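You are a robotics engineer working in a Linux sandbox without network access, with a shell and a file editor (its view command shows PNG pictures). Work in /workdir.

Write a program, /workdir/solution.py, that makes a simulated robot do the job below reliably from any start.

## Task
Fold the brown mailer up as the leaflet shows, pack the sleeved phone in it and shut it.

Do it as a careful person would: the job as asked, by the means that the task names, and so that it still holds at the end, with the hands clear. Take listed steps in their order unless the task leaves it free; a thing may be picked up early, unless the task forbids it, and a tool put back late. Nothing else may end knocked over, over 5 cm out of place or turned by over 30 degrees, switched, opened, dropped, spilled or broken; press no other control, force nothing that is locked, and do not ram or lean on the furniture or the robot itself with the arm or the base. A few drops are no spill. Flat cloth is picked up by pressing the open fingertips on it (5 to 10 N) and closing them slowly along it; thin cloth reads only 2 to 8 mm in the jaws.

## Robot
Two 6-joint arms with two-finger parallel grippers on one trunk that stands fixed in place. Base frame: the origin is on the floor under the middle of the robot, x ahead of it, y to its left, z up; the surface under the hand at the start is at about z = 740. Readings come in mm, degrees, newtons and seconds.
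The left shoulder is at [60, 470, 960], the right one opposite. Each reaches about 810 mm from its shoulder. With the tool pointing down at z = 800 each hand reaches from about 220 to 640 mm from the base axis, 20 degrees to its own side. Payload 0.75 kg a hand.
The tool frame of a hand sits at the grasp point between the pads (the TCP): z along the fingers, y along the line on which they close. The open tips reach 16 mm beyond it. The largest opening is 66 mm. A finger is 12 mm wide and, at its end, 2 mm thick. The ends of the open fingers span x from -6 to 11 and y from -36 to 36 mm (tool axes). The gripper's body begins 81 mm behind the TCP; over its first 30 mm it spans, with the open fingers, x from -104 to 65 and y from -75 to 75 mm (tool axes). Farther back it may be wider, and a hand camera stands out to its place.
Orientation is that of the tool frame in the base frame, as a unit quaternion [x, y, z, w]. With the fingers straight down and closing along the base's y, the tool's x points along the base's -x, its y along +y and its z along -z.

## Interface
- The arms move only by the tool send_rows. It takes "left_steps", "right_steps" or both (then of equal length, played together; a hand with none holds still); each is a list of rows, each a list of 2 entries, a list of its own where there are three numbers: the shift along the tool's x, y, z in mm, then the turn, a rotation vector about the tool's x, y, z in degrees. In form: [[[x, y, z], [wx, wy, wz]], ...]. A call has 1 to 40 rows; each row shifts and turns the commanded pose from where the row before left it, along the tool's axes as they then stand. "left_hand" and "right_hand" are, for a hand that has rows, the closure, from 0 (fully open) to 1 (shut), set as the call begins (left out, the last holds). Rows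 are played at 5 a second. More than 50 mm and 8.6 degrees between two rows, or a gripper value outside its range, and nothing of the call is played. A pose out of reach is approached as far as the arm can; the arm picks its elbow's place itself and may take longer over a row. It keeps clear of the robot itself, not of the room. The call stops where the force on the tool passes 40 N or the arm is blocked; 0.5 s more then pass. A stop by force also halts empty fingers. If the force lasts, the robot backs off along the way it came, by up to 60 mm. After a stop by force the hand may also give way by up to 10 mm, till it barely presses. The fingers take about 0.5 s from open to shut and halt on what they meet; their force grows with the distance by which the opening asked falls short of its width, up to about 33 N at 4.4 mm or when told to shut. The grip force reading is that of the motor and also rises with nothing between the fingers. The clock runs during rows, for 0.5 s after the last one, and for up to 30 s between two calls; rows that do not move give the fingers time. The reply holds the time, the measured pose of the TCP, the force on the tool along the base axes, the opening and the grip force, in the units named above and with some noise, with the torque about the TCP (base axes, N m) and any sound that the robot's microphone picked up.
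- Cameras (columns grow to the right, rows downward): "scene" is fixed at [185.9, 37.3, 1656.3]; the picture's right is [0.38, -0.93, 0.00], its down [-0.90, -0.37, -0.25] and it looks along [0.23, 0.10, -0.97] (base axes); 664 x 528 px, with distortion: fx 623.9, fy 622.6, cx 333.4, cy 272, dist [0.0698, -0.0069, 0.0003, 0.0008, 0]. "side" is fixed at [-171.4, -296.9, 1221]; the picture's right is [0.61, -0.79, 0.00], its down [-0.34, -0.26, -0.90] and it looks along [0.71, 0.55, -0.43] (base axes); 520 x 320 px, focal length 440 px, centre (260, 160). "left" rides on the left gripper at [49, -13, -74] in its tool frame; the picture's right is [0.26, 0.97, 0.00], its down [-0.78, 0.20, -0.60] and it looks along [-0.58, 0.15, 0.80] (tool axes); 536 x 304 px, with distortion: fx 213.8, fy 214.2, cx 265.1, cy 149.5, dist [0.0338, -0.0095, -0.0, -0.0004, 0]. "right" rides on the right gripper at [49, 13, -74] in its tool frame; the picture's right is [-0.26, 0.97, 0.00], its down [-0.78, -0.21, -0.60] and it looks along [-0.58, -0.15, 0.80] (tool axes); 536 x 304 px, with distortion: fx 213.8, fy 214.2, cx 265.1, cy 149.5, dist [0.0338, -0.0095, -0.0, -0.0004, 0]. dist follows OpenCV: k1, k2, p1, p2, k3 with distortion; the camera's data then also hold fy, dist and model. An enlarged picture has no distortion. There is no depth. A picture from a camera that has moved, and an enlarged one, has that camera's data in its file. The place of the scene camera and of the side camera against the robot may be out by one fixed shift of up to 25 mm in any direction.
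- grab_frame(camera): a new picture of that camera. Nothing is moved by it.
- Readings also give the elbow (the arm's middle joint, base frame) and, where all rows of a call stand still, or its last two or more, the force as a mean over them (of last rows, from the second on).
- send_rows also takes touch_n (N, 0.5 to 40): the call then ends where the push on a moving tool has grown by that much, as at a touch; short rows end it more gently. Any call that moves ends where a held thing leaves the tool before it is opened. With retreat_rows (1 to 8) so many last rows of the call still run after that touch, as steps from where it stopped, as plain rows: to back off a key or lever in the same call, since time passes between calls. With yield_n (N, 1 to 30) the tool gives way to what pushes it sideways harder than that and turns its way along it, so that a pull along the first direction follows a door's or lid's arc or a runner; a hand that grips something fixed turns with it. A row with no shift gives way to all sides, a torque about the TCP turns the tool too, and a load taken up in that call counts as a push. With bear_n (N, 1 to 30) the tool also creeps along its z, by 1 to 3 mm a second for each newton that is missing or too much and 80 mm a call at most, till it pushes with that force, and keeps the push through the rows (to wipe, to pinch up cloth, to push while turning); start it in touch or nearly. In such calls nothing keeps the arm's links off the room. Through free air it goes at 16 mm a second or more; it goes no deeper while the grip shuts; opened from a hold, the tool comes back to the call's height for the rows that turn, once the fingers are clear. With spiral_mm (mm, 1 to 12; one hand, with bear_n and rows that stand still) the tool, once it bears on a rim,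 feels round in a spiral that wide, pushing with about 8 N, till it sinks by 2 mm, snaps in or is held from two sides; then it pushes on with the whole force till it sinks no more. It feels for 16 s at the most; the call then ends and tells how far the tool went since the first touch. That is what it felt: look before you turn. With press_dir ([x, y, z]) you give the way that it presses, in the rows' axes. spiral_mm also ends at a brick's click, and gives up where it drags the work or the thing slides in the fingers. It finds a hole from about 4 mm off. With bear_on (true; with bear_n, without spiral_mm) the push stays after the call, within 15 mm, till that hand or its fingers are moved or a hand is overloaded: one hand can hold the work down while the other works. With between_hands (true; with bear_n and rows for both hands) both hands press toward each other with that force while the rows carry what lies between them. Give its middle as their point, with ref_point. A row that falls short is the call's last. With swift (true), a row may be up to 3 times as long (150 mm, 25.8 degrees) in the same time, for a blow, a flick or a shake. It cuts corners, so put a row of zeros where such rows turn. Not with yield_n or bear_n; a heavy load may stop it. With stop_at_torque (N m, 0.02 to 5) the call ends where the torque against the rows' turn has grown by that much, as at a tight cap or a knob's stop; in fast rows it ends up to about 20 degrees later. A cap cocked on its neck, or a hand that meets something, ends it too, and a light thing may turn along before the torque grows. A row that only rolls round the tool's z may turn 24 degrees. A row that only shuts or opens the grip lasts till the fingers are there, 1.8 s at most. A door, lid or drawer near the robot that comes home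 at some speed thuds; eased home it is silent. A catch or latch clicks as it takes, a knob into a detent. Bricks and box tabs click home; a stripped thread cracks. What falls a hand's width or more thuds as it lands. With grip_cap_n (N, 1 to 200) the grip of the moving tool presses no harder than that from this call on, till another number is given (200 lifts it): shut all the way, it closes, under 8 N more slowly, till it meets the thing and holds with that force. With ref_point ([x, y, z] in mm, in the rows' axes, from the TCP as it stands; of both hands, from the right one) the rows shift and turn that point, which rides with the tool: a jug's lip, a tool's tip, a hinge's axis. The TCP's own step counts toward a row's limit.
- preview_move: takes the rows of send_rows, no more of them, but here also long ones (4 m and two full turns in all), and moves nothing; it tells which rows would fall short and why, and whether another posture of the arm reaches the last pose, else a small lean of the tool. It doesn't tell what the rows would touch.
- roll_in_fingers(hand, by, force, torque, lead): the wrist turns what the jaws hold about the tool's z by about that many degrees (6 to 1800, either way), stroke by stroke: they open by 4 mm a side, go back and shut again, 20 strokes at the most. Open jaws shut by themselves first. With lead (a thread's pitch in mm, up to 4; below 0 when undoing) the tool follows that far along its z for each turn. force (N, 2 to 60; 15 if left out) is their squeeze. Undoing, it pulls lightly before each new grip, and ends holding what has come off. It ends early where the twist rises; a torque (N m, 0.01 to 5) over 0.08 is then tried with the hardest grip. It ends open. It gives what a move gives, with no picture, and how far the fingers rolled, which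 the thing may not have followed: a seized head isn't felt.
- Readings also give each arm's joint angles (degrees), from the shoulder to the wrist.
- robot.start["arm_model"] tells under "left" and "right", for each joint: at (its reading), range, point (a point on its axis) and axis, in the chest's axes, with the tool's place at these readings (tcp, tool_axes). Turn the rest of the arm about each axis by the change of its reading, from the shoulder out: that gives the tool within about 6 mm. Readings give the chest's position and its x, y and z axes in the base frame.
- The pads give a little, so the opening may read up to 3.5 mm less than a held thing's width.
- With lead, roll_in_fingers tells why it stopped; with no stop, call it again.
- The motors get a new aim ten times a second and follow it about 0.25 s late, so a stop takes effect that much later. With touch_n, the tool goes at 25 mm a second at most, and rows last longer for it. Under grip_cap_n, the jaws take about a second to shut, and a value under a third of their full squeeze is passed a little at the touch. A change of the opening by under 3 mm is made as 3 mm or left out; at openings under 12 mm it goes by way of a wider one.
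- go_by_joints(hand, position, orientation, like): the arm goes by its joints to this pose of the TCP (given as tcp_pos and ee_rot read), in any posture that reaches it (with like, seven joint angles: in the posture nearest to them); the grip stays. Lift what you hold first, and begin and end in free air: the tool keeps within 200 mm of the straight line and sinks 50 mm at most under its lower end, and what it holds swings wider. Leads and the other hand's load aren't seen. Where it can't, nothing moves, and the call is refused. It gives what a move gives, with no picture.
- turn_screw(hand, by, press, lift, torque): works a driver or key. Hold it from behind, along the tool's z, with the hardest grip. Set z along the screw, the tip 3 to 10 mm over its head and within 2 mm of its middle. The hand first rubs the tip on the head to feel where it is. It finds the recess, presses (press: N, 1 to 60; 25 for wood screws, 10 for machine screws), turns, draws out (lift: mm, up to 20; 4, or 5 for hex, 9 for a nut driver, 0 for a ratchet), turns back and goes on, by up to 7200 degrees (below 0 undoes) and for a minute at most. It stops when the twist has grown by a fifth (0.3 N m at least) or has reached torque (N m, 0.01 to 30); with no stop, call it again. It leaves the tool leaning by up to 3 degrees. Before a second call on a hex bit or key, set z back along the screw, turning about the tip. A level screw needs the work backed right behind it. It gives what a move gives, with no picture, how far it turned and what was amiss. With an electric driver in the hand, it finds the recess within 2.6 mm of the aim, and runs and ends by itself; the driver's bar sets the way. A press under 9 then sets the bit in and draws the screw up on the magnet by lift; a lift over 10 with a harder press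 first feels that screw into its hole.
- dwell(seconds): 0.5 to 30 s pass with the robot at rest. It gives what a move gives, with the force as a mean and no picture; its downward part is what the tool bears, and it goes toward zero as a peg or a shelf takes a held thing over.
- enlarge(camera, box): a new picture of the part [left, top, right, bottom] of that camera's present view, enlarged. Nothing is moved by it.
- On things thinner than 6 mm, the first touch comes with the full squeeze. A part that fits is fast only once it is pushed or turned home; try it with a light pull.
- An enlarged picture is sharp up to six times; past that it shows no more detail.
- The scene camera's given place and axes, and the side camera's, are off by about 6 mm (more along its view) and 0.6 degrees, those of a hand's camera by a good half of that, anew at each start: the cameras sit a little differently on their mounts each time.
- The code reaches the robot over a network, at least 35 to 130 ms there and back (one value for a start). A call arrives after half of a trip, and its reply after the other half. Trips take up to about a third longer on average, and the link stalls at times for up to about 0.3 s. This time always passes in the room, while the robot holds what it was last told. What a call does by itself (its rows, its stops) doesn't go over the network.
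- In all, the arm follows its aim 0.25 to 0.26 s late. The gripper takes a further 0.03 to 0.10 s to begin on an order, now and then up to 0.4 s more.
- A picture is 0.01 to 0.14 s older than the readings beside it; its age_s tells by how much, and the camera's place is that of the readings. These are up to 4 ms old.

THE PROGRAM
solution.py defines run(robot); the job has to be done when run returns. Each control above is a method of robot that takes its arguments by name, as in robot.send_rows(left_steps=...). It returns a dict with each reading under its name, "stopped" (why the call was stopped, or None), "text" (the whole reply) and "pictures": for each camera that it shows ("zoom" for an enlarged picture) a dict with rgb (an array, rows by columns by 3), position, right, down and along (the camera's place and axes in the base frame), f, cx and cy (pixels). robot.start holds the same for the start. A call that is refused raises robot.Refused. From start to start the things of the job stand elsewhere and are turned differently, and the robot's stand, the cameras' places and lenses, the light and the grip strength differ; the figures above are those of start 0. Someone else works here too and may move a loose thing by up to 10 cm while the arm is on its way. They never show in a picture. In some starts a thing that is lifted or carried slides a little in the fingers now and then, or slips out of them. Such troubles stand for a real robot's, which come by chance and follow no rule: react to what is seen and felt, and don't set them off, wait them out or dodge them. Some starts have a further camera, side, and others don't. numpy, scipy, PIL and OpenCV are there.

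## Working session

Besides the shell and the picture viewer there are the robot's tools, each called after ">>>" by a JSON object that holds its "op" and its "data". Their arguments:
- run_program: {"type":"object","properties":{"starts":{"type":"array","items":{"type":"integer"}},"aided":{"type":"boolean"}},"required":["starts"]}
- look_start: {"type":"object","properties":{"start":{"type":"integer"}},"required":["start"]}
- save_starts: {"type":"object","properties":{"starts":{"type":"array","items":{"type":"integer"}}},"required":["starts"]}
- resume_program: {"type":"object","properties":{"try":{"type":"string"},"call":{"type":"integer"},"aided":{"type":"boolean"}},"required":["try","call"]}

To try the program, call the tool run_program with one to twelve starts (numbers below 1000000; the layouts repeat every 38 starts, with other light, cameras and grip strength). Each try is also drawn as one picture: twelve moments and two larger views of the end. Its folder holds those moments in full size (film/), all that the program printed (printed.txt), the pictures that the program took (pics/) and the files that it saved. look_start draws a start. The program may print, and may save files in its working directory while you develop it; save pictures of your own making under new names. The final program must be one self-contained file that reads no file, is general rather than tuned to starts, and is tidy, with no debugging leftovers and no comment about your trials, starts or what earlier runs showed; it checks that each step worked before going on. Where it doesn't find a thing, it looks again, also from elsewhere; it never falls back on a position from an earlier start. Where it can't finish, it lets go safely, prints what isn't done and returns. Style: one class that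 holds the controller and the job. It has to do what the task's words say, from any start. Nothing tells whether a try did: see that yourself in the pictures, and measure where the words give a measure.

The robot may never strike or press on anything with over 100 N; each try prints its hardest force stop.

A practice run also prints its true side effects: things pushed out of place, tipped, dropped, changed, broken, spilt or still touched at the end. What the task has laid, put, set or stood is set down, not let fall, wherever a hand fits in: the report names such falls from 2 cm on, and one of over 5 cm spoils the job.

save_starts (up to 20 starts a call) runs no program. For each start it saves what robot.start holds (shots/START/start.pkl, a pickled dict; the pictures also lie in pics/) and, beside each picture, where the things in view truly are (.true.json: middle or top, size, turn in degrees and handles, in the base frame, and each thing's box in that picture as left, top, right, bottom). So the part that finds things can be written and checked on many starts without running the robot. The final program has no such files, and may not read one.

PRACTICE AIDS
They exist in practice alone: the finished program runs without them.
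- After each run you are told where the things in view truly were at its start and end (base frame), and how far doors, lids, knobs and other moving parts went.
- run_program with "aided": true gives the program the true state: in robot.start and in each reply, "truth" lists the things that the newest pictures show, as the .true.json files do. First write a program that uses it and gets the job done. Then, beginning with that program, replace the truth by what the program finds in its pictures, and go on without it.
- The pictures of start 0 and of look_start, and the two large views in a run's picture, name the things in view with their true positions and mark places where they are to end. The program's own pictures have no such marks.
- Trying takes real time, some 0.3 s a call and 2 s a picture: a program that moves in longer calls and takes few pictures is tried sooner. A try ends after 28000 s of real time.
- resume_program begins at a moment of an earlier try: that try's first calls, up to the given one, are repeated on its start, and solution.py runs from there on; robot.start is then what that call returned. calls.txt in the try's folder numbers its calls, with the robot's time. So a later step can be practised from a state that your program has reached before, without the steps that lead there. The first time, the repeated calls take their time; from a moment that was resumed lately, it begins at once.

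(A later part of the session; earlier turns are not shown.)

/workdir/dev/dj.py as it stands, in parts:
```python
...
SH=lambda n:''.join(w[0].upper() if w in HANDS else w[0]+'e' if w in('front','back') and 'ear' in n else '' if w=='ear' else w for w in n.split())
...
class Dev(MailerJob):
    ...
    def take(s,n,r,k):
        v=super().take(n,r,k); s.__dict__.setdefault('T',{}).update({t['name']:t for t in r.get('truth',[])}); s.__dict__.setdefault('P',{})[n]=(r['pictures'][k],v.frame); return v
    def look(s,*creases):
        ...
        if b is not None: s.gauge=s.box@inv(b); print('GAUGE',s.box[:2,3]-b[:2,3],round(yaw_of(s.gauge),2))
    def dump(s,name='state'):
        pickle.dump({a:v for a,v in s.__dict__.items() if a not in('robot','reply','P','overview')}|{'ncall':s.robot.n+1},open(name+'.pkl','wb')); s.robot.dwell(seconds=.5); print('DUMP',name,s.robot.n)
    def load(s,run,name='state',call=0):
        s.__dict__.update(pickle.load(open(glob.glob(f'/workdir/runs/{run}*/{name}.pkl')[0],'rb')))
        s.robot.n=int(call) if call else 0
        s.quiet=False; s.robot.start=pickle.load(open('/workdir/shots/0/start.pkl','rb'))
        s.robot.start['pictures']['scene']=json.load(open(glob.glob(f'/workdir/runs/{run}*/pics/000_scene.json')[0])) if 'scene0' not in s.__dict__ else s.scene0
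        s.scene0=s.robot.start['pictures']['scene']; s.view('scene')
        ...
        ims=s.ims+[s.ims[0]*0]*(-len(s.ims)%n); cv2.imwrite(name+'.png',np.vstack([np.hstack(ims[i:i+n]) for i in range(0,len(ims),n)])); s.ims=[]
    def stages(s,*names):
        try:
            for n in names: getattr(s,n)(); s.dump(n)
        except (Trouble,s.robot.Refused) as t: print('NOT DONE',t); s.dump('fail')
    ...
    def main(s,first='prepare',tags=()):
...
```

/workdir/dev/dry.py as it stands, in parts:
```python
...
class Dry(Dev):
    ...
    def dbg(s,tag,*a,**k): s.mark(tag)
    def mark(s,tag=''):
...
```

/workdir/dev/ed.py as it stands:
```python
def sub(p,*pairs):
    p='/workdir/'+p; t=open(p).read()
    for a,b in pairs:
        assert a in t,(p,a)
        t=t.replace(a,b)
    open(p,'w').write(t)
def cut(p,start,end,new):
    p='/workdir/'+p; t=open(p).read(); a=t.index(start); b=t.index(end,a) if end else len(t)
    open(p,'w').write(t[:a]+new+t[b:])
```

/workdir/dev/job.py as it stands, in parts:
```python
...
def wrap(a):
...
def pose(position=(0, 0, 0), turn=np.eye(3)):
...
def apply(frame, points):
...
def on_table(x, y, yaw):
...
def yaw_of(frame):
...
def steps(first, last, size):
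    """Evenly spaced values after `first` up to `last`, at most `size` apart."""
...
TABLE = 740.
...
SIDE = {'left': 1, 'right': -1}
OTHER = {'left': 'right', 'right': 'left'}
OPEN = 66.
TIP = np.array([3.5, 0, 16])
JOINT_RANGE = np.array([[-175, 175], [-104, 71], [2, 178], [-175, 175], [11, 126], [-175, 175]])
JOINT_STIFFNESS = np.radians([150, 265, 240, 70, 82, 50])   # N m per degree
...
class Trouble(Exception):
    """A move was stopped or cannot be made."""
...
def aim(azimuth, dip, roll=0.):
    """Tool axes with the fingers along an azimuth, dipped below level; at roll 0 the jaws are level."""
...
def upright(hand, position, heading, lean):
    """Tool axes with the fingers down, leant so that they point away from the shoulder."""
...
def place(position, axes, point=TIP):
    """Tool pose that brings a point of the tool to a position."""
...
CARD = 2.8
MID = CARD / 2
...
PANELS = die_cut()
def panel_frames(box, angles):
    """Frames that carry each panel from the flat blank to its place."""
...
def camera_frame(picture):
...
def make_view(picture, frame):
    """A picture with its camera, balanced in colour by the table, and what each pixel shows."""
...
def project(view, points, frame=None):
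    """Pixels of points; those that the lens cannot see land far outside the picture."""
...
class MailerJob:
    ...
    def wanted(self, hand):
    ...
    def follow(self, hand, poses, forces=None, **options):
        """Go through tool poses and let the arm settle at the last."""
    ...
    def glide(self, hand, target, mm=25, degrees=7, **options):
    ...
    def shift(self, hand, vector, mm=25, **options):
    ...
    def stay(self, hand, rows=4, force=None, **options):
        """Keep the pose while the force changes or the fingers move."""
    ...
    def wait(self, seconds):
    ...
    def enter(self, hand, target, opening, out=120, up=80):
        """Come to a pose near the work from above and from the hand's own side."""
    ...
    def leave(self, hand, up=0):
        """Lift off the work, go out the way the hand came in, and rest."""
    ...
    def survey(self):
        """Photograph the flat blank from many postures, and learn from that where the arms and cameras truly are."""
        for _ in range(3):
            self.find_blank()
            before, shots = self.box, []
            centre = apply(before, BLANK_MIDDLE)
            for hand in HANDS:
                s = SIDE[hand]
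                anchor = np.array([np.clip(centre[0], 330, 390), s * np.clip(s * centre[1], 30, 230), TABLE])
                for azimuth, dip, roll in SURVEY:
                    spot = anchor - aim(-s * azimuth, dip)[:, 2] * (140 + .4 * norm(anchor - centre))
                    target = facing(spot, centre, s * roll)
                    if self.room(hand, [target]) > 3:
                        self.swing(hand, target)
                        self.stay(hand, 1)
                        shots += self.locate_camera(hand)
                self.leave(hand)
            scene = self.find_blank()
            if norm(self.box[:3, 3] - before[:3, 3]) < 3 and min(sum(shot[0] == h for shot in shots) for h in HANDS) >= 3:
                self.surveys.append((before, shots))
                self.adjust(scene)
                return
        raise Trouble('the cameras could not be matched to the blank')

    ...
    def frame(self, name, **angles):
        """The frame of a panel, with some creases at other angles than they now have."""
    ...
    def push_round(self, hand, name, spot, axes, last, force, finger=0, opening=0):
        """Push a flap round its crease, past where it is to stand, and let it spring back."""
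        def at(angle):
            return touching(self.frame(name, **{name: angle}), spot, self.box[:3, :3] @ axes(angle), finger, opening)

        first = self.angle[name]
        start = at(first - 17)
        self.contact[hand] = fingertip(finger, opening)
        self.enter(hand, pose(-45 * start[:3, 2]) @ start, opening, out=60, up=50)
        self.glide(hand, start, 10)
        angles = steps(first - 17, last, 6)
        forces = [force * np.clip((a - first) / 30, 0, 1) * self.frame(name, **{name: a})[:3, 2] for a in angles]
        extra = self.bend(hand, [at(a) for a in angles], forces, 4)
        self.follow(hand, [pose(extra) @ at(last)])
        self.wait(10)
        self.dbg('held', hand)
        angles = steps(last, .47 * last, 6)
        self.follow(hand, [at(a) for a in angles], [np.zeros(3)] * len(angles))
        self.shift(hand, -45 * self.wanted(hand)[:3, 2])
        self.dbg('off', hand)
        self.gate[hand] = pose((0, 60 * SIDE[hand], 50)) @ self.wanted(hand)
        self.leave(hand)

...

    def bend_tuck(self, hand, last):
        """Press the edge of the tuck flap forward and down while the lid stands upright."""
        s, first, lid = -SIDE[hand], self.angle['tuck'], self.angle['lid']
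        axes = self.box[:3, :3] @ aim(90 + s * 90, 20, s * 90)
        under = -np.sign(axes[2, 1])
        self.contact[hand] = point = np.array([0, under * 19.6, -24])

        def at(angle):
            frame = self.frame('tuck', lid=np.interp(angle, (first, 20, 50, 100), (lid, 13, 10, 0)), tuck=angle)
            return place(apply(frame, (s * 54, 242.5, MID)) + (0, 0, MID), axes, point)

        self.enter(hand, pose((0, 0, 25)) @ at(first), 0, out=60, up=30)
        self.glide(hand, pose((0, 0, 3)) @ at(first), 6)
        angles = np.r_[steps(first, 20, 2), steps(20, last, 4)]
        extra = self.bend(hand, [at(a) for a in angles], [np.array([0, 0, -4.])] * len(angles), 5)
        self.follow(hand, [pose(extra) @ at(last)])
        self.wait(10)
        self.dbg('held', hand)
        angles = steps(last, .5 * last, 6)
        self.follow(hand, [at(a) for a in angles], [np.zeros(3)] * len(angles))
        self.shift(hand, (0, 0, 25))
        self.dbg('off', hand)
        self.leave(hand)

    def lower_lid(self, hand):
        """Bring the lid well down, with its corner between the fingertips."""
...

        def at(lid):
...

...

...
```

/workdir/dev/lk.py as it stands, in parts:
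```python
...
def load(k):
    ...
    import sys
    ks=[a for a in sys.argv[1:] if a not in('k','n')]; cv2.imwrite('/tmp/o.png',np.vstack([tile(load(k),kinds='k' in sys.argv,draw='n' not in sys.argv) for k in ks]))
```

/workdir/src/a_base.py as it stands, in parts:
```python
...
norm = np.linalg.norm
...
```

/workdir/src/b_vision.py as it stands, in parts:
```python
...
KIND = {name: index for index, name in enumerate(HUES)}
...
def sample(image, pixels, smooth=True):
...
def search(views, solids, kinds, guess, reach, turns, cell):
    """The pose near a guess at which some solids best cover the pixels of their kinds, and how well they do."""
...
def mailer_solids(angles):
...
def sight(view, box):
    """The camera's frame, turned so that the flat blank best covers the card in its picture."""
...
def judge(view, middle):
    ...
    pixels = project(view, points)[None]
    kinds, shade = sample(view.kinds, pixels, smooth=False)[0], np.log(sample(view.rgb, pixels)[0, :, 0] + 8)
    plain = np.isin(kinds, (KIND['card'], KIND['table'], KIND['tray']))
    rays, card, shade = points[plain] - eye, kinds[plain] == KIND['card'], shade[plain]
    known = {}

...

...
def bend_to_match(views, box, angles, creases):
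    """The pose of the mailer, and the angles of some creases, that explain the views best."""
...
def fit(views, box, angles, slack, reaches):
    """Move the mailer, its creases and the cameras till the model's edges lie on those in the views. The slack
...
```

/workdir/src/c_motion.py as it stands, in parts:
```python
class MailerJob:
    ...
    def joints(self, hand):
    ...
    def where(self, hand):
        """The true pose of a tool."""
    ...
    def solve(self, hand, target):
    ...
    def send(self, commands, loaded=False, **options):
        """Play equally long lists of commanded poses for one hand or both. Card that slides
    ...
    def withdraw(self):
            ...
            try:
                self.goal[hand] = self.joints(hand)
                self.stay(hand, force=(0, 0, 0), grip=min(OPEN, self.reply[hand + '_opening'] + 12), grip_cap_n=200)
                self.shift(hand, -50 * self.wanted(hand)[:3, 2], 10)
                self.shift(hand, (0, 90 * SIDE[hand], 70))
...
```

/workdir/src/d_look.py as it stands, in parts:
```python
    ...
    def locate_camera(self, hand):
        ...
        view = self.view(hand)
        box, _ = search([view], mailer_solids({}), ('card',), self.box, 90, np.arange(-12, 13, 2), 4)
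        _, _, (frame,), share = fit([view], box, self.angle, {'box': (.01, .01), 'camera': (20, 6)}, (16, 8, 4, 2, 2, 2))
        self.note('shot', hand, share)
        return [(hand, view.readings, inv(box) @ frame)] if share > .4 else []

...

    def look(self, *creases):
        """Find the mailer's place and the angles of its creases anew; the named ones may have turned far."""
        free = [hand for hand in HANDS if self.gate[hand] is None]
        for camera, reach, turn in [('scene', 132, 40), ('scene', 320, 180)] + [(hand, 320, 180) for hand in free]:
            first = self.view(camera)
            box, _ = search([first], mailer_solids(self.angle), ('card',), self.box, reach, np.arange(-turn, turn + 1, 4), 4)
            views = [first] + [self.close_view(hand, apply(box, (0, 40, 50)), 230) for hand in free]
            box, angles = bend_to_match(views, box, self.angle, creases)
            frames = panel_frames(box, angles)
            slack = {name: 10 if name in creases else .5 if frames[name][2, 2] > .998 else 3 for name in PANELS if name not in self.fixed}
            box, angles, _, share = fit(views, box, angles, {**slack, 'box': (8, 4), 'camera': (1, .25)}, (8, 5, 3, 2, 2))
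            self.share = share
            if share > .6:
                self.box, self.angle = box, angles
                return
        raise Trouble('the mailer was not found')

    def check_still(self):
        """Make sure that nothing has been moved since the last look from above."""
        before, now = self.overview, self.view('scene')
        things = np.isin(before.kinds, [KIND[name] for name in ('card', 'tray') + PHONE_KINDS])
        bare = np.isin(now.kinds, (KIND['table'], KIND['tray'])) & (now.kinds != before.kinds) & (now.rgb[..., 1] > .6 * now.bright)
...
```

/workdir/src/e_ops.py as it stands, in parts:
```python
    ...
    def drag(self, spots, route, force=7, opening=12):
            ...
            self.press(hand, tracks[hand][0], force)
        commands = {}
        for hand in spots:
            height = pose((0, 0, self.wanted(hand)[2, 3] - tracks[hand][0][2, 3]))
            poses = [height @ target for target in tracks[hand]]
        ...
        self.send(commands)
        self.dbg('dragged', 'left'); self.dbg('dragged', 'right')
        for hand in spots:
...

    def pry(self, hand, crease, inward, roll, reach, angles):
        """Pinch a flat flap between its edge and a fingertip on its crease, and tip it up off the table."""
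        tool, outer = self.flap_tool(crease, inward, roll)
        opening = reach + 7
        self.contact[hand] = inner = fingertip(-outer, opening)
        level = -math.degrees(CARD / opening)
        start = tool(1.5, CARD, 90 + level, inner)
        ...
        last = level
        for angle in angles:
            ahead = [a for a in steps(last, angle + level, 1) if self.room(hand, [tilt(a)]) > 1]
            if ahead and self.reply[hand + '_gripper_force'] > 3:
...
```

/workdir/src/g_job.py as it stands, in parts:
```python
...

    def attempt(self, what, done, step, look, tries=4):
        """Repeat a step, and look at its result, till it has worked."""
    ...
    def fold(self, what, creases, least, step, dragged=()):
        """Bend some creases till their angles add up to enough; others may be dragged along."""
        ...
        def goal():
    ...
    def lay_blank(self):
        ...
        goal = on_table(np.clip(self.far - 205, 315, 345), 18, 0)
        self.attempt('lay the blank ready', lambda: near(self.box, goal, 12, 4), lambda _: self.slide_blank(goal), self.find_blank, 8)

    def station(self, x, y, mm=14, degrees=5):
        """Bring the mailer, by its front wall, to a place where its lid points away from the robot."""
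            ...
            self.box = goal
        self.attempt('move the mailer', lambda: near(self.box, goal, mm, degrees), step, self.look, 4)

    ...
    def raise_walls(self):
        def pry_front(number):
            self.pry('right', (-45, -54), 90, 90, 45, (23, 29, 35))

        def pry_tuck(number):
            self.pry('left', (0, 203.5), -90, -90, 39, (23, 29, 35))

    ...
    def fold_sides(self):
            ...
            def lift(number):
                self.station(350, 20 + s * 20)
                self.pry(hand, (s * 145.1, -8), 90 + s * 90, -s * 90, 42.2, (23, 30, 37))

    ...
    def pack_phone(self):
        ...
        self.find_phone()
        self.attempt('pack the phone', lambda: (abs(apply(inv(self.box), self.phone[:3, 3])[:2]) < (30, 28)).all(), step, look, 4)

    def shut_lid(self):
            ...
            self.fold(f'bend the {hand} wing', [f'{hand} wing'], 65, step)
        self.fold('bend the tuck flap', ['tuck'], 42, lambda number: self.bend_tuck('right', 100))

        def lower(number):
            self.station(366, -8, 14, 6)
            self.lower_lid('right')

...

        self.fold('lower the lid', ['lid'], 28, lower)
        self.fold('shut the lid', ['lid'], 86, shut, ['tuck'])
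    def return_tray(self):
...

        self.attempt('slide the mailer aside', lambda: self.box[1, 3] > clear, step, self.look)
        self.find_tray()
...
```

```bash
cd /workdir/dev; python3 - <<'E'
from ed import *
sub('src/b_vision.py',("""    kinds, shade = sample(view.kinds, pixels, smooth=False)[0], np.log(sample(view.rgb, pixels)[0, :, 0] + 8)
    plain = np.isin(kinds, (KIND['card'], KIND['table'], KIND['tray']))
    rays, card, shade = points[plain] - eye, kinds[plain] == KIND['card'], shade[plain]
""","""    kinds, red = sample(view.kinds, pixels, smooth=False)[0], sample(view.rgb, pixels)[0, :, 0]
    backdrop = np.isin(kinds, (KIND['grey'], KIND['paper'])) & (red > .55 * view.bright)
    plain = np.isin(kinds, (KIND['card'], KIND['table'], KIND['tray'])) | backdrop
    rays, card, shade = points[plain] - eye, kinds[plain] == KIND['card'], np.log(red[plain] + 8)
"""))
sub('src/d_look.py',("""        box, _ = search([view], mailer_solids({}), ('card',), self.box, 90, np.arange(-12, 13, 2), 4)
        _, _, (frame,), share = fit([view], box, self.angle,""","""        view.frame = sight(view, self.box)
        _, _, (frame,), share = fit([view], self.box, self.angle,"""),
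("inv(box) @ frame)] if share > .4","inv(self.box) @ frame)] if share > .75"))
cut('src/d_look.py',"    def look(self","    def check_still",'''    def look(self, *creases):
        """Find the mailer's place and the angles of its creases anew; the named ones may have turned far."""
        free = [hand for hand in HANDS if self.gate[hand] is None]
        shapes = [self.angle] + [{**self.angle, name: angle} for name in creases[:1] for angle in (45, 88)]
        for camera, reach, turn in [('scene', 0, 0), ('scene', 132, 40), ('scene', 320, 180)] + [(hand, 320, 180) for hand in free]:
            box, first = self.box, self.view(camera)
            if reach:
                box, _ = max((search([first], mailer_solids(shape), ('card',), box, reach, np.arange(-turn, turn + 1, 4), 4)
                              for shape in shapes), key=lambda found: found[1])
            views = [first] + [self.close_view(hand, apply(box, (0, 40, 50)), 230) for hand in free]
            box, angles = bend_to_match(views, box, self.angle, creases)
            frames = panel_frames(box, angles)
            slack = {name: 10 if name in creases else .5 if frames[name][2, 2] > .998 else 3 for name in PANELS if name not in self.fixed}
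            box, angles, _, share = fit(views, box, angles, {**slack, 'box': (8, 4), 'camera': (1, .25)}, (8, 5, 3, 2, 2))
            self.share = share
            if share > (.75 if reach else .85):
                self.box, self.angle = box, angles
                return
        raise Trouble('the mailer was not found')

''')
E
cat > t6.py <<'E'
"""offline look test: t6.py glob [extra creases]"""
from lk import *
import sys,time
class O(MailerJob):
    def __init__(s,d):
        s.box,s.angle=d['old'][0],dict(d['old'][1]); s.V=dict(zip([n for n in ('scene','left','right') if n in d['pics']],d['views'])); s.gate={h:None if h in s.V else 1 for h in HANDS}; s.n=0
        s.fixed={'base'}|{n for n,a in s.angle.items() if a==90}
    def view(s,n): s.n+=1; return s.V[n]
    def close_view(s,h,*a): return s.V[h]
if __name__=='__main__':
  for f in sorted(glob.glob(f'/workdir/runs/{sys.argv[1]}.pk')):
    d=load(f); o=O(d); t=time.time(); cr=d['creases']+tuple(sys.argv[2:])
    try: o.look(*cr)
    except Trouble: print('FAIL',end=' ')
    b=d['box']; a={k:d['angle'][k] for k in d['fresh']}
    print(f[-22:-19],f[-12:-10],f[-5:-3],f'n{o.n} {o.share:.2f} e{apply(inv(b),o.box[:3,3])[:2]} {wrap(yaw_of(o.box)-yaw_of(b)):.1f}',
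      ' '.join(f"{SH(k)} {v:.0f}"+(f'/{a[k]:.0f}' if k in a else '') for k,v in o.angle.items() if k in cr or abs(v-a.get(k,v))>5),f't{time.time()-t:.0f}')
E
python3 t6.py '083_start44/look2[6-9]' lid; python3 t6.py '083_start44/look2[6-9]';  python3 t6.py '083_start45/look0[1-6]'; python3 t6.py '082_start42/look*'
```

```text
/08 44 26 n1 0.98 e[ 1.2 -0.7] 0.1 lid -4 tuck 15 t1
/08 44 27 n1 0.98 e[0.6 0. ] 0.4 lid -0 tuck 59 t1
/08 44 28 n1 0.98 e[ 0.5 -0.6] 0.2 lid -3 tuck 59 t1
/08 44 29 n1 0.99 e[ 0.5 -0.2] 0.2 lid -3 tuck 57 t1
/08 44 26 n1 0.98 e[ 1.2 -0.7] 0.1 tuck 15 t1
/08 44 27 n1 0.98 e[0.6 0. ] 0.4 tuck 60 t1
/08 44 28 n1 0.97 e[ 0.5 -0.5] 0.2 tuck 58 t1
/08 44 29 n1 0.99 e[ 0.5 -0.2] 0.2 tuck 57 t1
/08 45 01 n1 0.98 e[-0.  -0.8] 0.0 front 17/17 t1
/08 45 02 n1 0.98 e[ 0.4 -0.8] 0.0 tuck 17/17 t1
/08 45 03 n1 0.97 e[ 0.4 -0.8] -0.2 front 88/90 Lfe -22/-22 Rfe -22 t1
/08 45 04 n1 0.97 e[ 1.7 -1.5] -0.2 back 47/47 t1
/08 45 05 n1 0.96 e[0.8 1. ] 0.1  t1
/08 45 06 n1 0.92 e[ 0.4 -0.6] -0.2 back 88/87 Lbe -12/-11 Rbe -12 t2
/08 42 01 n1 1.00 e[-0.2  0.4] -0.3 front 14/15 t1
/08 42 02 n1 1.00 e[-0.1  0.2] -0.2 tuck 18/18 t1
/08 42 03 n1 0.97 e[ 0.  -0.3] -0.3 front 90/88 Lfe -15/-14 Rfe -15 t1
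/08 42 04 n1 0.95 e[ 0.5 -1.8] -0.1 back 46/46 t1
/08 42 05 n1 0.96 e[0.1 1.3] 0.0  t0
/08 42 06 n1 0.97 e[ 0.7 -0.3] -0.2 back 89 Lbe -12/-12 Rbe -12 t1
/08 42 07 n1 0.97 e[ 0.1 -0.1] -0.3  t1
/08 42 08 n1 0.97 e[ 0.2 -0.3] -0.1 Rbe 89/88 t1
/08 42 09 n1 0.97 e[ 0.1 -0.3] -0.1 Rfe 84/85 t0
/08 42 10 n1 0.97 e[-0. -0.] -0.1 Lbe 83/84 t1
/08 42 11 n1 0.98 e[ 0.2 -0.2] -0.2 Lfe 90/90 t1
/08 42 12 n1 0.99 e[0.4 0.2] -0.1  t0
/08 42 13 n1 0.99 e[0.3 0.2] -0.1 Router -1 Rtop 4/-1 Rinner 11/16 t1
/08 42 14 n1 0.97 e[ 0.2 -0.3] -0.1 Router 51/50 Rtop 71/54 Rinner 7/24 t1
/08 42 15 n1 0.97 e[ 0.4 -0.3] 0.2 Router 91 Rtop 99/92 Rinner 60 t1
/08 42 16 n1 0.99 e[-0.4 -0.6] 0.1  t0
/08 42 17 n1 0.98 e[ 0.2 -0.4] -0.0 Louter 1/-0 Ltop 1/-1 Linner 14/18 t1
/08 42 18 n1 0.98 e[-0.2 -0.6] 0.0 Louter 50/51 Ltop 65/54 Linner 12/24 t1
/08 42 19 n1 0.99 e[-0.4 -0.6] -0.1 Louter 88/89 Ltop 124/86 Linner 58/93 Lbe 84/89 t1
/08 42 20 n1 0.97 e[-0.3 -0.3] 0.0  t0
/08 42 21 n1 0.97 e[-0.5 -0.2] -0.2  t0
/08 42 22 n1 0.98 e[ 0.  -0.2] 0.1 Lwing 94/91 t0
/08 42 23 n1 0.98 e[ 0.2 -0.4] -0.1 Rwing 88/93 t0
/08 42 24 n1 0.98 e[-0.1  0.1] -0.2 tuck 58 t1
/08 42 25 n1 0.98 e[-0.2  0.4] -0.1 lid 37 Rwing 87/93 t0
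/08 42 26 n1 0.98 e[-1.5  0.3] -0.3 lid 38/40 Rwing 87/93 t0
/08 42 27 n1 0.99 e[-0.5 -0.1] -0.2 lid 91 tuck 84 Rwing 87/93 t1
/08 42 28 n1 1.00 e[-0.5  0.7] -0.1 Rwing 87/93 t0
```

```bash
cd /workdir/dev; python3 - <<'E'
from ed import *
cut('src/f_lid.py',"    def bend_tuck","    def lower_lid",'''    def bend_tuck(self, hand, last):
        """Pinch the end of the tuck flap and turn it about its crease while the lid stands upright."""
        s, first = -SIDE[hand], self.angle['tuck']
        at = lambda angle: self.frame('tuck', tuck=angle) @ place((s * 57, 224, MID), aim(-90 - s * 65, 0, ROLL * s * 90))
        self.contact[hand] = TIP
        self.enter(hand, at(first) @ pose((0, 0, -50)), 44, out=60, up=30)
        self.glide(hand, at(first), 10)
        self.stay(hand, 5, grip=0)
        self.dbg('pinched', hand)
        if self.reply[hand + '_opening'] < .8:
            raise Trouble('the fingers missed the tuck flap')
        angles = steps(first, last, 4)
        self.follow(hand, [at(a) for a in angles], [(0, 0, -4)] * len(angles))
        self.wait(12)
        self.dbg('held', hand)
        self.follow(hand, [at(a) for a in steps(last, .6 * last, 5)])
        self.stay(hand, force=(0, 0, 0), grip=16)
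        self.shift(hand, -50 * self.wanted(hand)[:3, 2], 12)
        self.dbg('off', hand)
        self.gate[hand] = pose((0, 60 * SIDE[hand], 40)) @ self.wanted(hand)
        self.leave(hand)

''')
sub('src/a_base.py',("OPEN = 66.\n","OPEN = 66.\nROLL = 1\n"))
sub('src/e_ops.py',("""        self.enter(hand, pose(-45 * start[:3, 2]) @ start, opening, out=60, up=50)
        self.glide(hand, start, 10)
""","""        self.enter(hand, pose(-45 * start[:3, 2]) @ start, 2 * opening, out=60, up=50)
        self.glide(hand, start, 10, touch_n=20)
        self.stay(hand, 3, grip=opening)
"""))
E
cat > t9.py <<'E'
from dry import *
import job
for R in (1,-1):
  for x,y,w in ((345,-25,-98),(365,0,-90),(390,25,-82),(345,25,-98),(385,-25,-82)):
    job.ROLL=R; j=Dry(on_table(x,y,w),{**dict.fromkeys(PANELS,90),'lid':0,'tuck':15,'base':0}); j.skip=('tuck',); j.dbg=lambda *a:0
    j.reply['right_opening']=3; j.send=lambda *a,**k:0
    try: j.bend_tuck('right',92); j.mark(f'{R} {x} {y}')
    except Trouble as t: print(R,x,y,t)
E
python3 t9.py; grep -h "pinched\|gripped" ../runs/083_start44/trace.txt | cut -c1-110 | tail -8
```

```text
1 345 -25 a joint of the right arm would pass its range
1 365 0 a joint of the right arm would pass its range
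1 390 25 a joint of the right arm would pass its range
1 345 25 a joint of the right arm would pass its range
1 385 -25 a joint of the right arm would pass its range
-1 345 -25 fing 1 r:Rwing | body 30 r: | tab 73 r: | slab 66 r: | -x -441 r: | lee 6 r:j4 | hands 99 r: | t 28
-1 365 0   fing 1 r:Rwing | body 30 r: | tab 73 r: | slab 117 r: | -x -485 r: | lee 21 r:j4 | hands 99 r: | t 28
-1 390 25  fing 1 r:Rwing | body 30 r: | tab 73 r: | slab 122 r: | -x -532 r: | lee 24 r:j3 | hands 99 r: | t 28
-1 345 25  fing 1 r:Rwing | body 30 r: | tab 73 r: | slab 66 r: | -x -441 r: | lee 0 r:j4 | hands 99 r: | t 28
-1 385 -25 fing 1 r:Rwing | body 30 r: | tab 73 r: | slab 122 r: | -x -527 r: | lee 24 r:j3 | hands 99 r: | t 28
623 pinched pt [92.2 -8.9 13.9] err [ 1.7 -0.9 -1.1] w 8.7 g 17.4 F [ 8.2 -3.4  8.2] oF [-3.2 -1.3 17.9] {}
649 gripped pt [ 30.3 -54.8  23.4] err [ 0.3 -0.2 -2. ] w 2.1 g 16.2 F [-1.6  1.1  6.4] oF [-1.2 -1.3  0.6] {}
665 pinched pt [-146.4   -9.3    3.7] err [-1.6  0.1 -0.1] w 46.2 g 9.3 F [-2.7  4.  29.2] oF [ 1.  -0.7 -0.6]
738 pinched pt [-88.1  -7.5  14.7] err [ 2.4  0.5 -0.3] w 20.4 g 14.1 F [-2.3 -2.3  2.1] oF [-0.7  0.7 16.4] {
739 pinched pt [-89.9  -7.3  15.1] err [0.6 0.7 0.1] w 15.3 g 15.6 F [-1.7 -1.   8.8] oF [ 0.5  1.3 14.4] {}
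740 pinched pt [-93.   -7.   14.5] err [-2.5  1.  -0.5] w 8.4 g 22.8 F [-6.3 -3.4 10.4] oF [ 1.8  0.2 18. ] {}
768 gripped pt [-31.8 -55.7  23.1] err [-1.8 -1.1 -2.3] w 2.1 g 15.9 F [-2.3 -1.4  6.2] oF [ 0.8 -0.5  0.1] {}
790 gripped pt [332.3   2.5  13.5] err [ 0.2  0.3 -0.9] w 55.5 g 17.6 F [ 0.6 -0.8  5.6] oF [-0.3 -2.7  1. ] {
```

```bash
cd /workdir/dev; python3 - <<'E'
from ed import *
sub('src/f_lid.py',("aim(-90 - s * 65, 0, ROLL * s * 90)","aim(-90 - s * 68, 0, -s * 90)"))
sub('src/a_base.py',("OPEN = 66.\nROLL = 1\n","OPEN = 66.\n"))
sub('src/c_motion.py',("""        self.goal[hand] = self.joints(hand)
        self.stay(hand, force=(0, 0, -force))
""","""        for _ in range(3):
            self.goal[hand] = self.joints(hand)
            self.stay(hand, force=(0, 0, -force))
            if self.reply[hand + '_ft_force'][2] > force + 2:
                break
"""))
cut('src/e_ops.py',"        commands = {}\n        for hand in spots:\n            height","        self.dbg('dragged'",'''        for first in range(0, len(route) - 1, 6):
            commands = {}
            for hand in spots:
                height = pose((0, 0, self.where(hand)[2, 3] - tracks[hand][first][2, 3]))
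                poses = [height @ target for target in tracks[hand][first:first + 7]]
                moves = np.diff([p[:3, 3] for p in poses], axis=0)
                forces = [force * (.6 * move / max(1, norm(move)) - (0, 0, 1)) for move in moves]
                path = [self.solve(hand, p) for p in poses[1:]]
                commands[hand] = self.commands(hand, path + path[-1:], forces + forces[-1:])
            self.send(commands)
''')
sub('src/g_job.py',("""        self.fold('bend the tuck flap', ['tuck'], 42, lambda number: self.bend_tuck('right', 100))

""","""
        def bend(number):
            self.station(370, -8, 14, 6)
            self.bend_tuck('right', 94 + 4 * number)

"""),("""            self.station(366, -8, 14, 6)
            self.lower_lid""","""            self.station(370, -8, 18, 7)
            self.lower_lid"""),
("""        self.fold('lower the lid',""","""        self.look('tuck', 'lid')
        self.fold('bend the tuck flap', ['tuck'], 44, bend, ['lid'])
        self.fold('lower the lid',"""))
sub('dev/dj.py',("    def stages(s","""    def attempt(s,what,done,*a):
        was=done(); s.depth_=getattr(s,'depth_',0)+1
        try: super().attempt(what,done,*a)
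        finally: s.depth_-=1
        if not was and not s.depth_: s.dump(what.replace(' ','_'),False)
    def stages(s"""),
("def dump(s,name='state'):","def dump(s,name='state',loud=True):"),("print('DUMP',name,s.robot.n)","(print if loud else s.trace)('DUMP',name,s.robot.n)"),
("        s.robot.n=int(call) if call else 0\n","        s.robot.n=s.ncall; s.depth_=0\n"))
E
cat > ../solution.py <<'E'
import sys; sys.path.insert(0,'/workdir/dev')
from dj import *
def run(robot):
    j=Dev(robot); j.load('083_start44','pack_phone'); j.main('shut_lid',tags=('backed',))
E
```

```text
(no output)
```

>>> {"op": "resume_program", "data": {"try": "083_start44", "call": 810, "aided": true}}

```text
start 44: the program ran to its end; ended at 1971 s after 186 calls; force stops 2, the hardest at 40 N; side effects: none; picture: runs/085_start44/film.png
truly, at the start (base frame, mm): brown mailer middle [427.0, 266.0, 741.0], turned -113.0 degrees; sleeved phone middle [364.0, -76.0, 756.0], turned -37.0 degrees; brown mailer inside top [431.0, 265.0, 743.0], turned -113.0 degrees; blue parts tray middle [364.0, -76.0, 745.0], turned -37.0 degrees; brown mailer left front ear middle [402.0, 400.0, 741.0], turned to -0.0 degrees (shut 90.0, open 0.0); brown mailer right inner wall middle [362.0, 112.0, 741.0], turned to 0.0 degrees (shut 90.0, open 0.0); brown mailer left outer wall middle [473.0, 373.0, 741.0], turned to 0.0 degrees (shut 90.0, open 0.0); brown mailer front wall middle [357.0, 296.0, 741.0], turned to 0.0 degrees (shut 90.0, open 0.0); brown mailer left wall top middle [483.0, 397.0, 741.0], turned to 0.0 degrees (shut 90.0, open 0.0); brown mailer left inner wall middle [493.0, 420.0, 741.0], turned to 0.0 degrees (shut 90.0, open 0.0); brown mailer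 right wall top middle [372.0, 136.0, 741.0], turned to 0.0 degrees (shut 90.0, open 0.0); brown mailer right back ear middle [452.0, 133.0, 741.0], turned to 0.0 degrees (shut 90.0, open 0.0); brown mailer right outer wall middle [382.0, 160.0, 741.0], turned to 0.0 degrees (shut 90.0, open 0.0); brown mailer left back ear middle [541.0, 341.0, 741.0], turned to 0.0 degrees (shut 90.0, open 0.0); brown mailer right front ear middle [314.0, 192.0, 741.0], turned to -0.0 degrees (shut 90.0, open 0.0); brown mailer right lid wing middle [530.0, 116.0, 741.0], turned to 0.0 degrees (shut 90.0, open 0.0)
truly, at the end (base frame, mm): brown mailer middle [358.0, 196.0, 741.0], turned -88.0 degrees; sleeved phone middle [366.0, 195.0, 755.0], turned 1.0 degrees; brown mailer inside top [362.0, 196.0, 743.0], turned -88.0 degrees; brown mailer left wall top middle [355.0, 286.0, 787.0], turned to 86.6 degrees (shut 90.0, open 0.0); brown mailer left front ear middle [324.0, 285.0, 763.0], turned to 89.4 degrees (shut 90.0, open 0.0); brown mailer left lid wing middle [355.0, 278.0, 768.0], turned to 90.7 degrees (shut 90.0, open 0.0); brown mailer left outer wall middle [355.0, 289.0, 764.0], turned to 89.4 degrees (shut 90.0, open 0.0); brown mailer left inner wall middle [356.0, 282.0, 765.0], turned to 92.5 degrees (shut 90.0, open 0.0); brown mailer front wall middle [304.0, 194.0, 764.0], turned to 89.3 degrees (shut 90.0, open 0.0); brown mailer tuck flap middle [307.0, 194.0, 763.0], turned to 87.9 degrees (shut 90.0, open 0.0); brown mailer lid middle [359.0, 196.0, 784.0], turned to 91.5 degrees (shut 90.0, open 0.0); brown mailer left back ear middle [386.0, 287.0, 762.0], turned to 89.5 degrees (shut 90.0, open 0.0); brown mailer back wall middle [412.0, 198.0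, 764.0], turned to 91.0 degrees (shut 90.0, open 0.0); brown mailer right wall top middle [361.0, 106.0, 787.0], turned to 85.0 degrees (shut 90.0, open 0.0); brown mailer right front ear middle [330.0, 105.0, 763.0], turned to 89.4 degrees (shut 90.0, open 0.0); brown mailer right lid wing middle [360.0, 115.0, 768.0], turned to 94.0 degrees (shut 90.0, open 0.0)
truly, parts that move: brown mailer left front ear turns from 90 (shut) to 0 (open) degrees: -0 at the start, -30.2 to 149.9 on the way, 89.4 at the end; brown mailer right inner wall turns from 90 (shut) to 0 (open) degrees: 0 at the start, 0 to 110.1 on the way, 94 at the end; brown mailer left outer wall turns from 90 (shut) to 0 (open) degrees: 0 at the start, -0.3 to 90.6 on the way, 89.4 at the end; brown mailer front wall turns from 90 (shut) to 0 (open) degrees: 0 at the start, 0 to 147.1 on the way, 89.3 at the end; brown mailer left wall top turns from 90 (shut) to 0 (open) degrees: 0 at the start, -0.4 to 99 on the way, 86.6 at the end; brown mailer left inner wall turns from 90 (shut) to 0 (open) degrees: 0 at the start, 0 to 109.7 on the way, 92.5 at the end; brown mailer right wall top turns from 90 (shut) to 0 (open) degrees: 0 at the start, -0.5 to 97.7 on the way, 85 at the end; brown mailer right back ear turns from 90 (shut) to 0 (open) degrees: 0 at the start, -26.2 to 146.7 on the way, 89.5 at the end
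[] 351
```

```bash
cd /workdir/runs; cut -c1-200 085_start44/out.txt; grep -A6 "tuck flap 0" 085_start44/trace.txt | cut -c1-150
```

```text
STEP bend the left wing 0
LOOK24 0.98 [358.  -6.] -89.7 e[0.8 0.2] 0.2 Lwing 91/91
STEP bend the right wing 0
LOOK25 0.97 [357.  -7.] -90.0 e[ 0.7 -0.4] 0.2 Rwing 98/94
LOOK26 0.97 [357.  -7.] -90.0 e[ 0.7 -0.3] 0.2 lid -4 tuck 15
STEP bend the tuck flap 0
LOOK27 0.98 [360.  -7.] -89.0 e[0.9 0.2] 0.3 lid 0 tuck 51
STEP lower the lid 0
LOOK28 0.99 [362.  -8.] -89.1 e[0.5 0.7] 0.2 lid 38
STEP shut the lid 0
backed pt [-35.2  53.2  47. ] err [-1.3  0.5 -4.8] w 0.0 g 23.1 F [ 2.8  8.9 15.8] oF [-0.  -0.2  0.8] {'back': 91.7, 'lid': 41.1, 'Lwing': 90.8, 'Lbe': 89.5, 'Ltop': 86.6, 'Linner': 92.5, 'Louter': 8
LOOK29 0.98 [360.  -8.] -88.4 e[-0.8  0.3] -0.2 lid 39/41
LOOK30 0.99 [358.  -9.] -88.1 e[ 0.9 -0.7] 0.3 lid 90 tuck 85
DUMP shut_lid 961
STEP slide the mailer aside 0
LOOK31 0.99 [359. 196.] -88.3 e[1.2 0.4] -0.1 
tray [ 362. -336.] 144.0 0.83
STEP slide the tray back 0
tray [362. -72.] 144.0 0.85
DUMP return_tray 996
880 STEP bend the tuck flap 0
885 pinched pt [ 57.8  52.5 168.3] err [ 0.8 -0.5 -2.5] w 1.8 g 29.7 F [ 1.8 -3.   1.9] oF [-1.5 -0.6  1. ] {}
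887 held pt [ 55.8  36.9 149.7] err [-1.2 -0.2 -0.5] w 1.8 g 30.1 F [ 3.2 -2.2  9.1] oF [-0.3 -0.3  0.8] {}
890 off pt [103.   25.4 173.7] err [-0.3 -0.5 -0.2] w 15.9 g 0.0 F [-2.9  4.5 -4.1] oF [ 0.5 -1.6 -0.2] {}
897 DUMP bend_the_tuck_flap 897
897 STEP lower the lid 0
904 bend pt [ -1.    7.9 147.3] err [-1.  -6.5 -3.5] w 17.7 g 0.1 F [-9.8  6.7  4.3] oF [-0.3 -0.5 -0.5] {}
```

View /workdir/runs/085_start44/film.png

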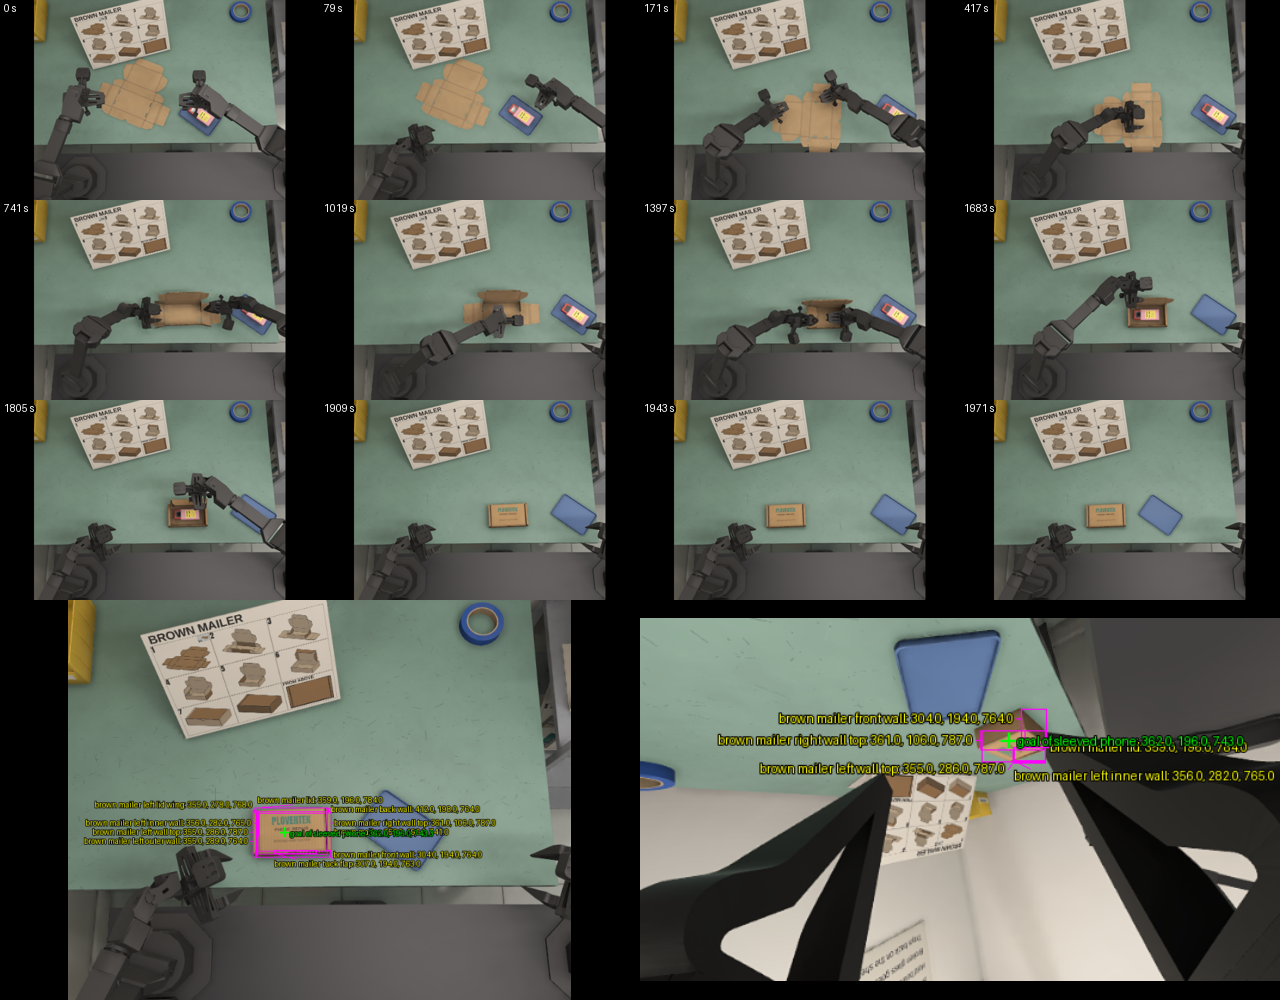

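```bash
cd /workdir/dev; python3 - <<'E'
from ed import *
sub('src/e_ops.py',("def pry(self, hand, crease, inward, roll, reach, angles):","def pry(self, hand, crease, inward, roll, reach, number):"),
('''and tip it up off the table."""
        tool, outer''','''and tip it up off the table.
        Later attempts set the outer finger lower."""
        tool, outer'''),
("level = -math.degrees(CARD / opening)","level = -math.degrees((CARD + number % 3 * .6) / opening)"),
("for angle in angles:\n            ahead","for angle in (23, 29, 36):\n            ahead"))
sub('src/g_job.py',("45, (23, 29, 35))","45, number)"),("39, (23, 29, 35))","39, number)"),("42.2, (23, 30, 37))","42.2, number)"),("look, tries=4):","look, tries=6):"),
("step, self.look, 4)","step, self.look)"),("step, look, 4)","step, look)"),("self.find_blank, 8)","self.find_blank, 10)"))
E
cat > t10.py <<'E'
from dj import *
out=[]
for n in range(38):
    st=pickle.load(open(f'/workdir/shots/{n}/start.pkl','rb')); P=st['pictures']['scene']; v=make_view(P,camera_frame(P))
    x,y=np.meshgrid(np.arange(700,150,-4.),np.arange(560,-560,-4.),indexing='ij')
    im=np.clip(sample(v.rgb,project(v,np.stack([x,y,0*x+TABLE],-1))),0,255).astype(np.uint8)[...,::-1].copy()
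    f=lambda x,y:(int((560-y)/4),int((700-x)/4))
    cv2.rectangle(im,f(515,-222),f(245,-452),(0,0,255),1); cv2.putText(im,str(n),(2,12),0,.45,(255,255,255),1)
    out.append(im)
out+=[out[0]*0]*2; cv2.imwrite('/tmp/o.png',np.vstack([np.hstack(out[i:i+5]) for i in range(0,40,5)]))
E
python3 t10.py; cat > ../solution.py <<'E'
import sys; sys.path.insert(0,'/workdir/dev')
from dj import *
def run(robot):
    Dev(robot).main()
E
```

```text
(no output)
```

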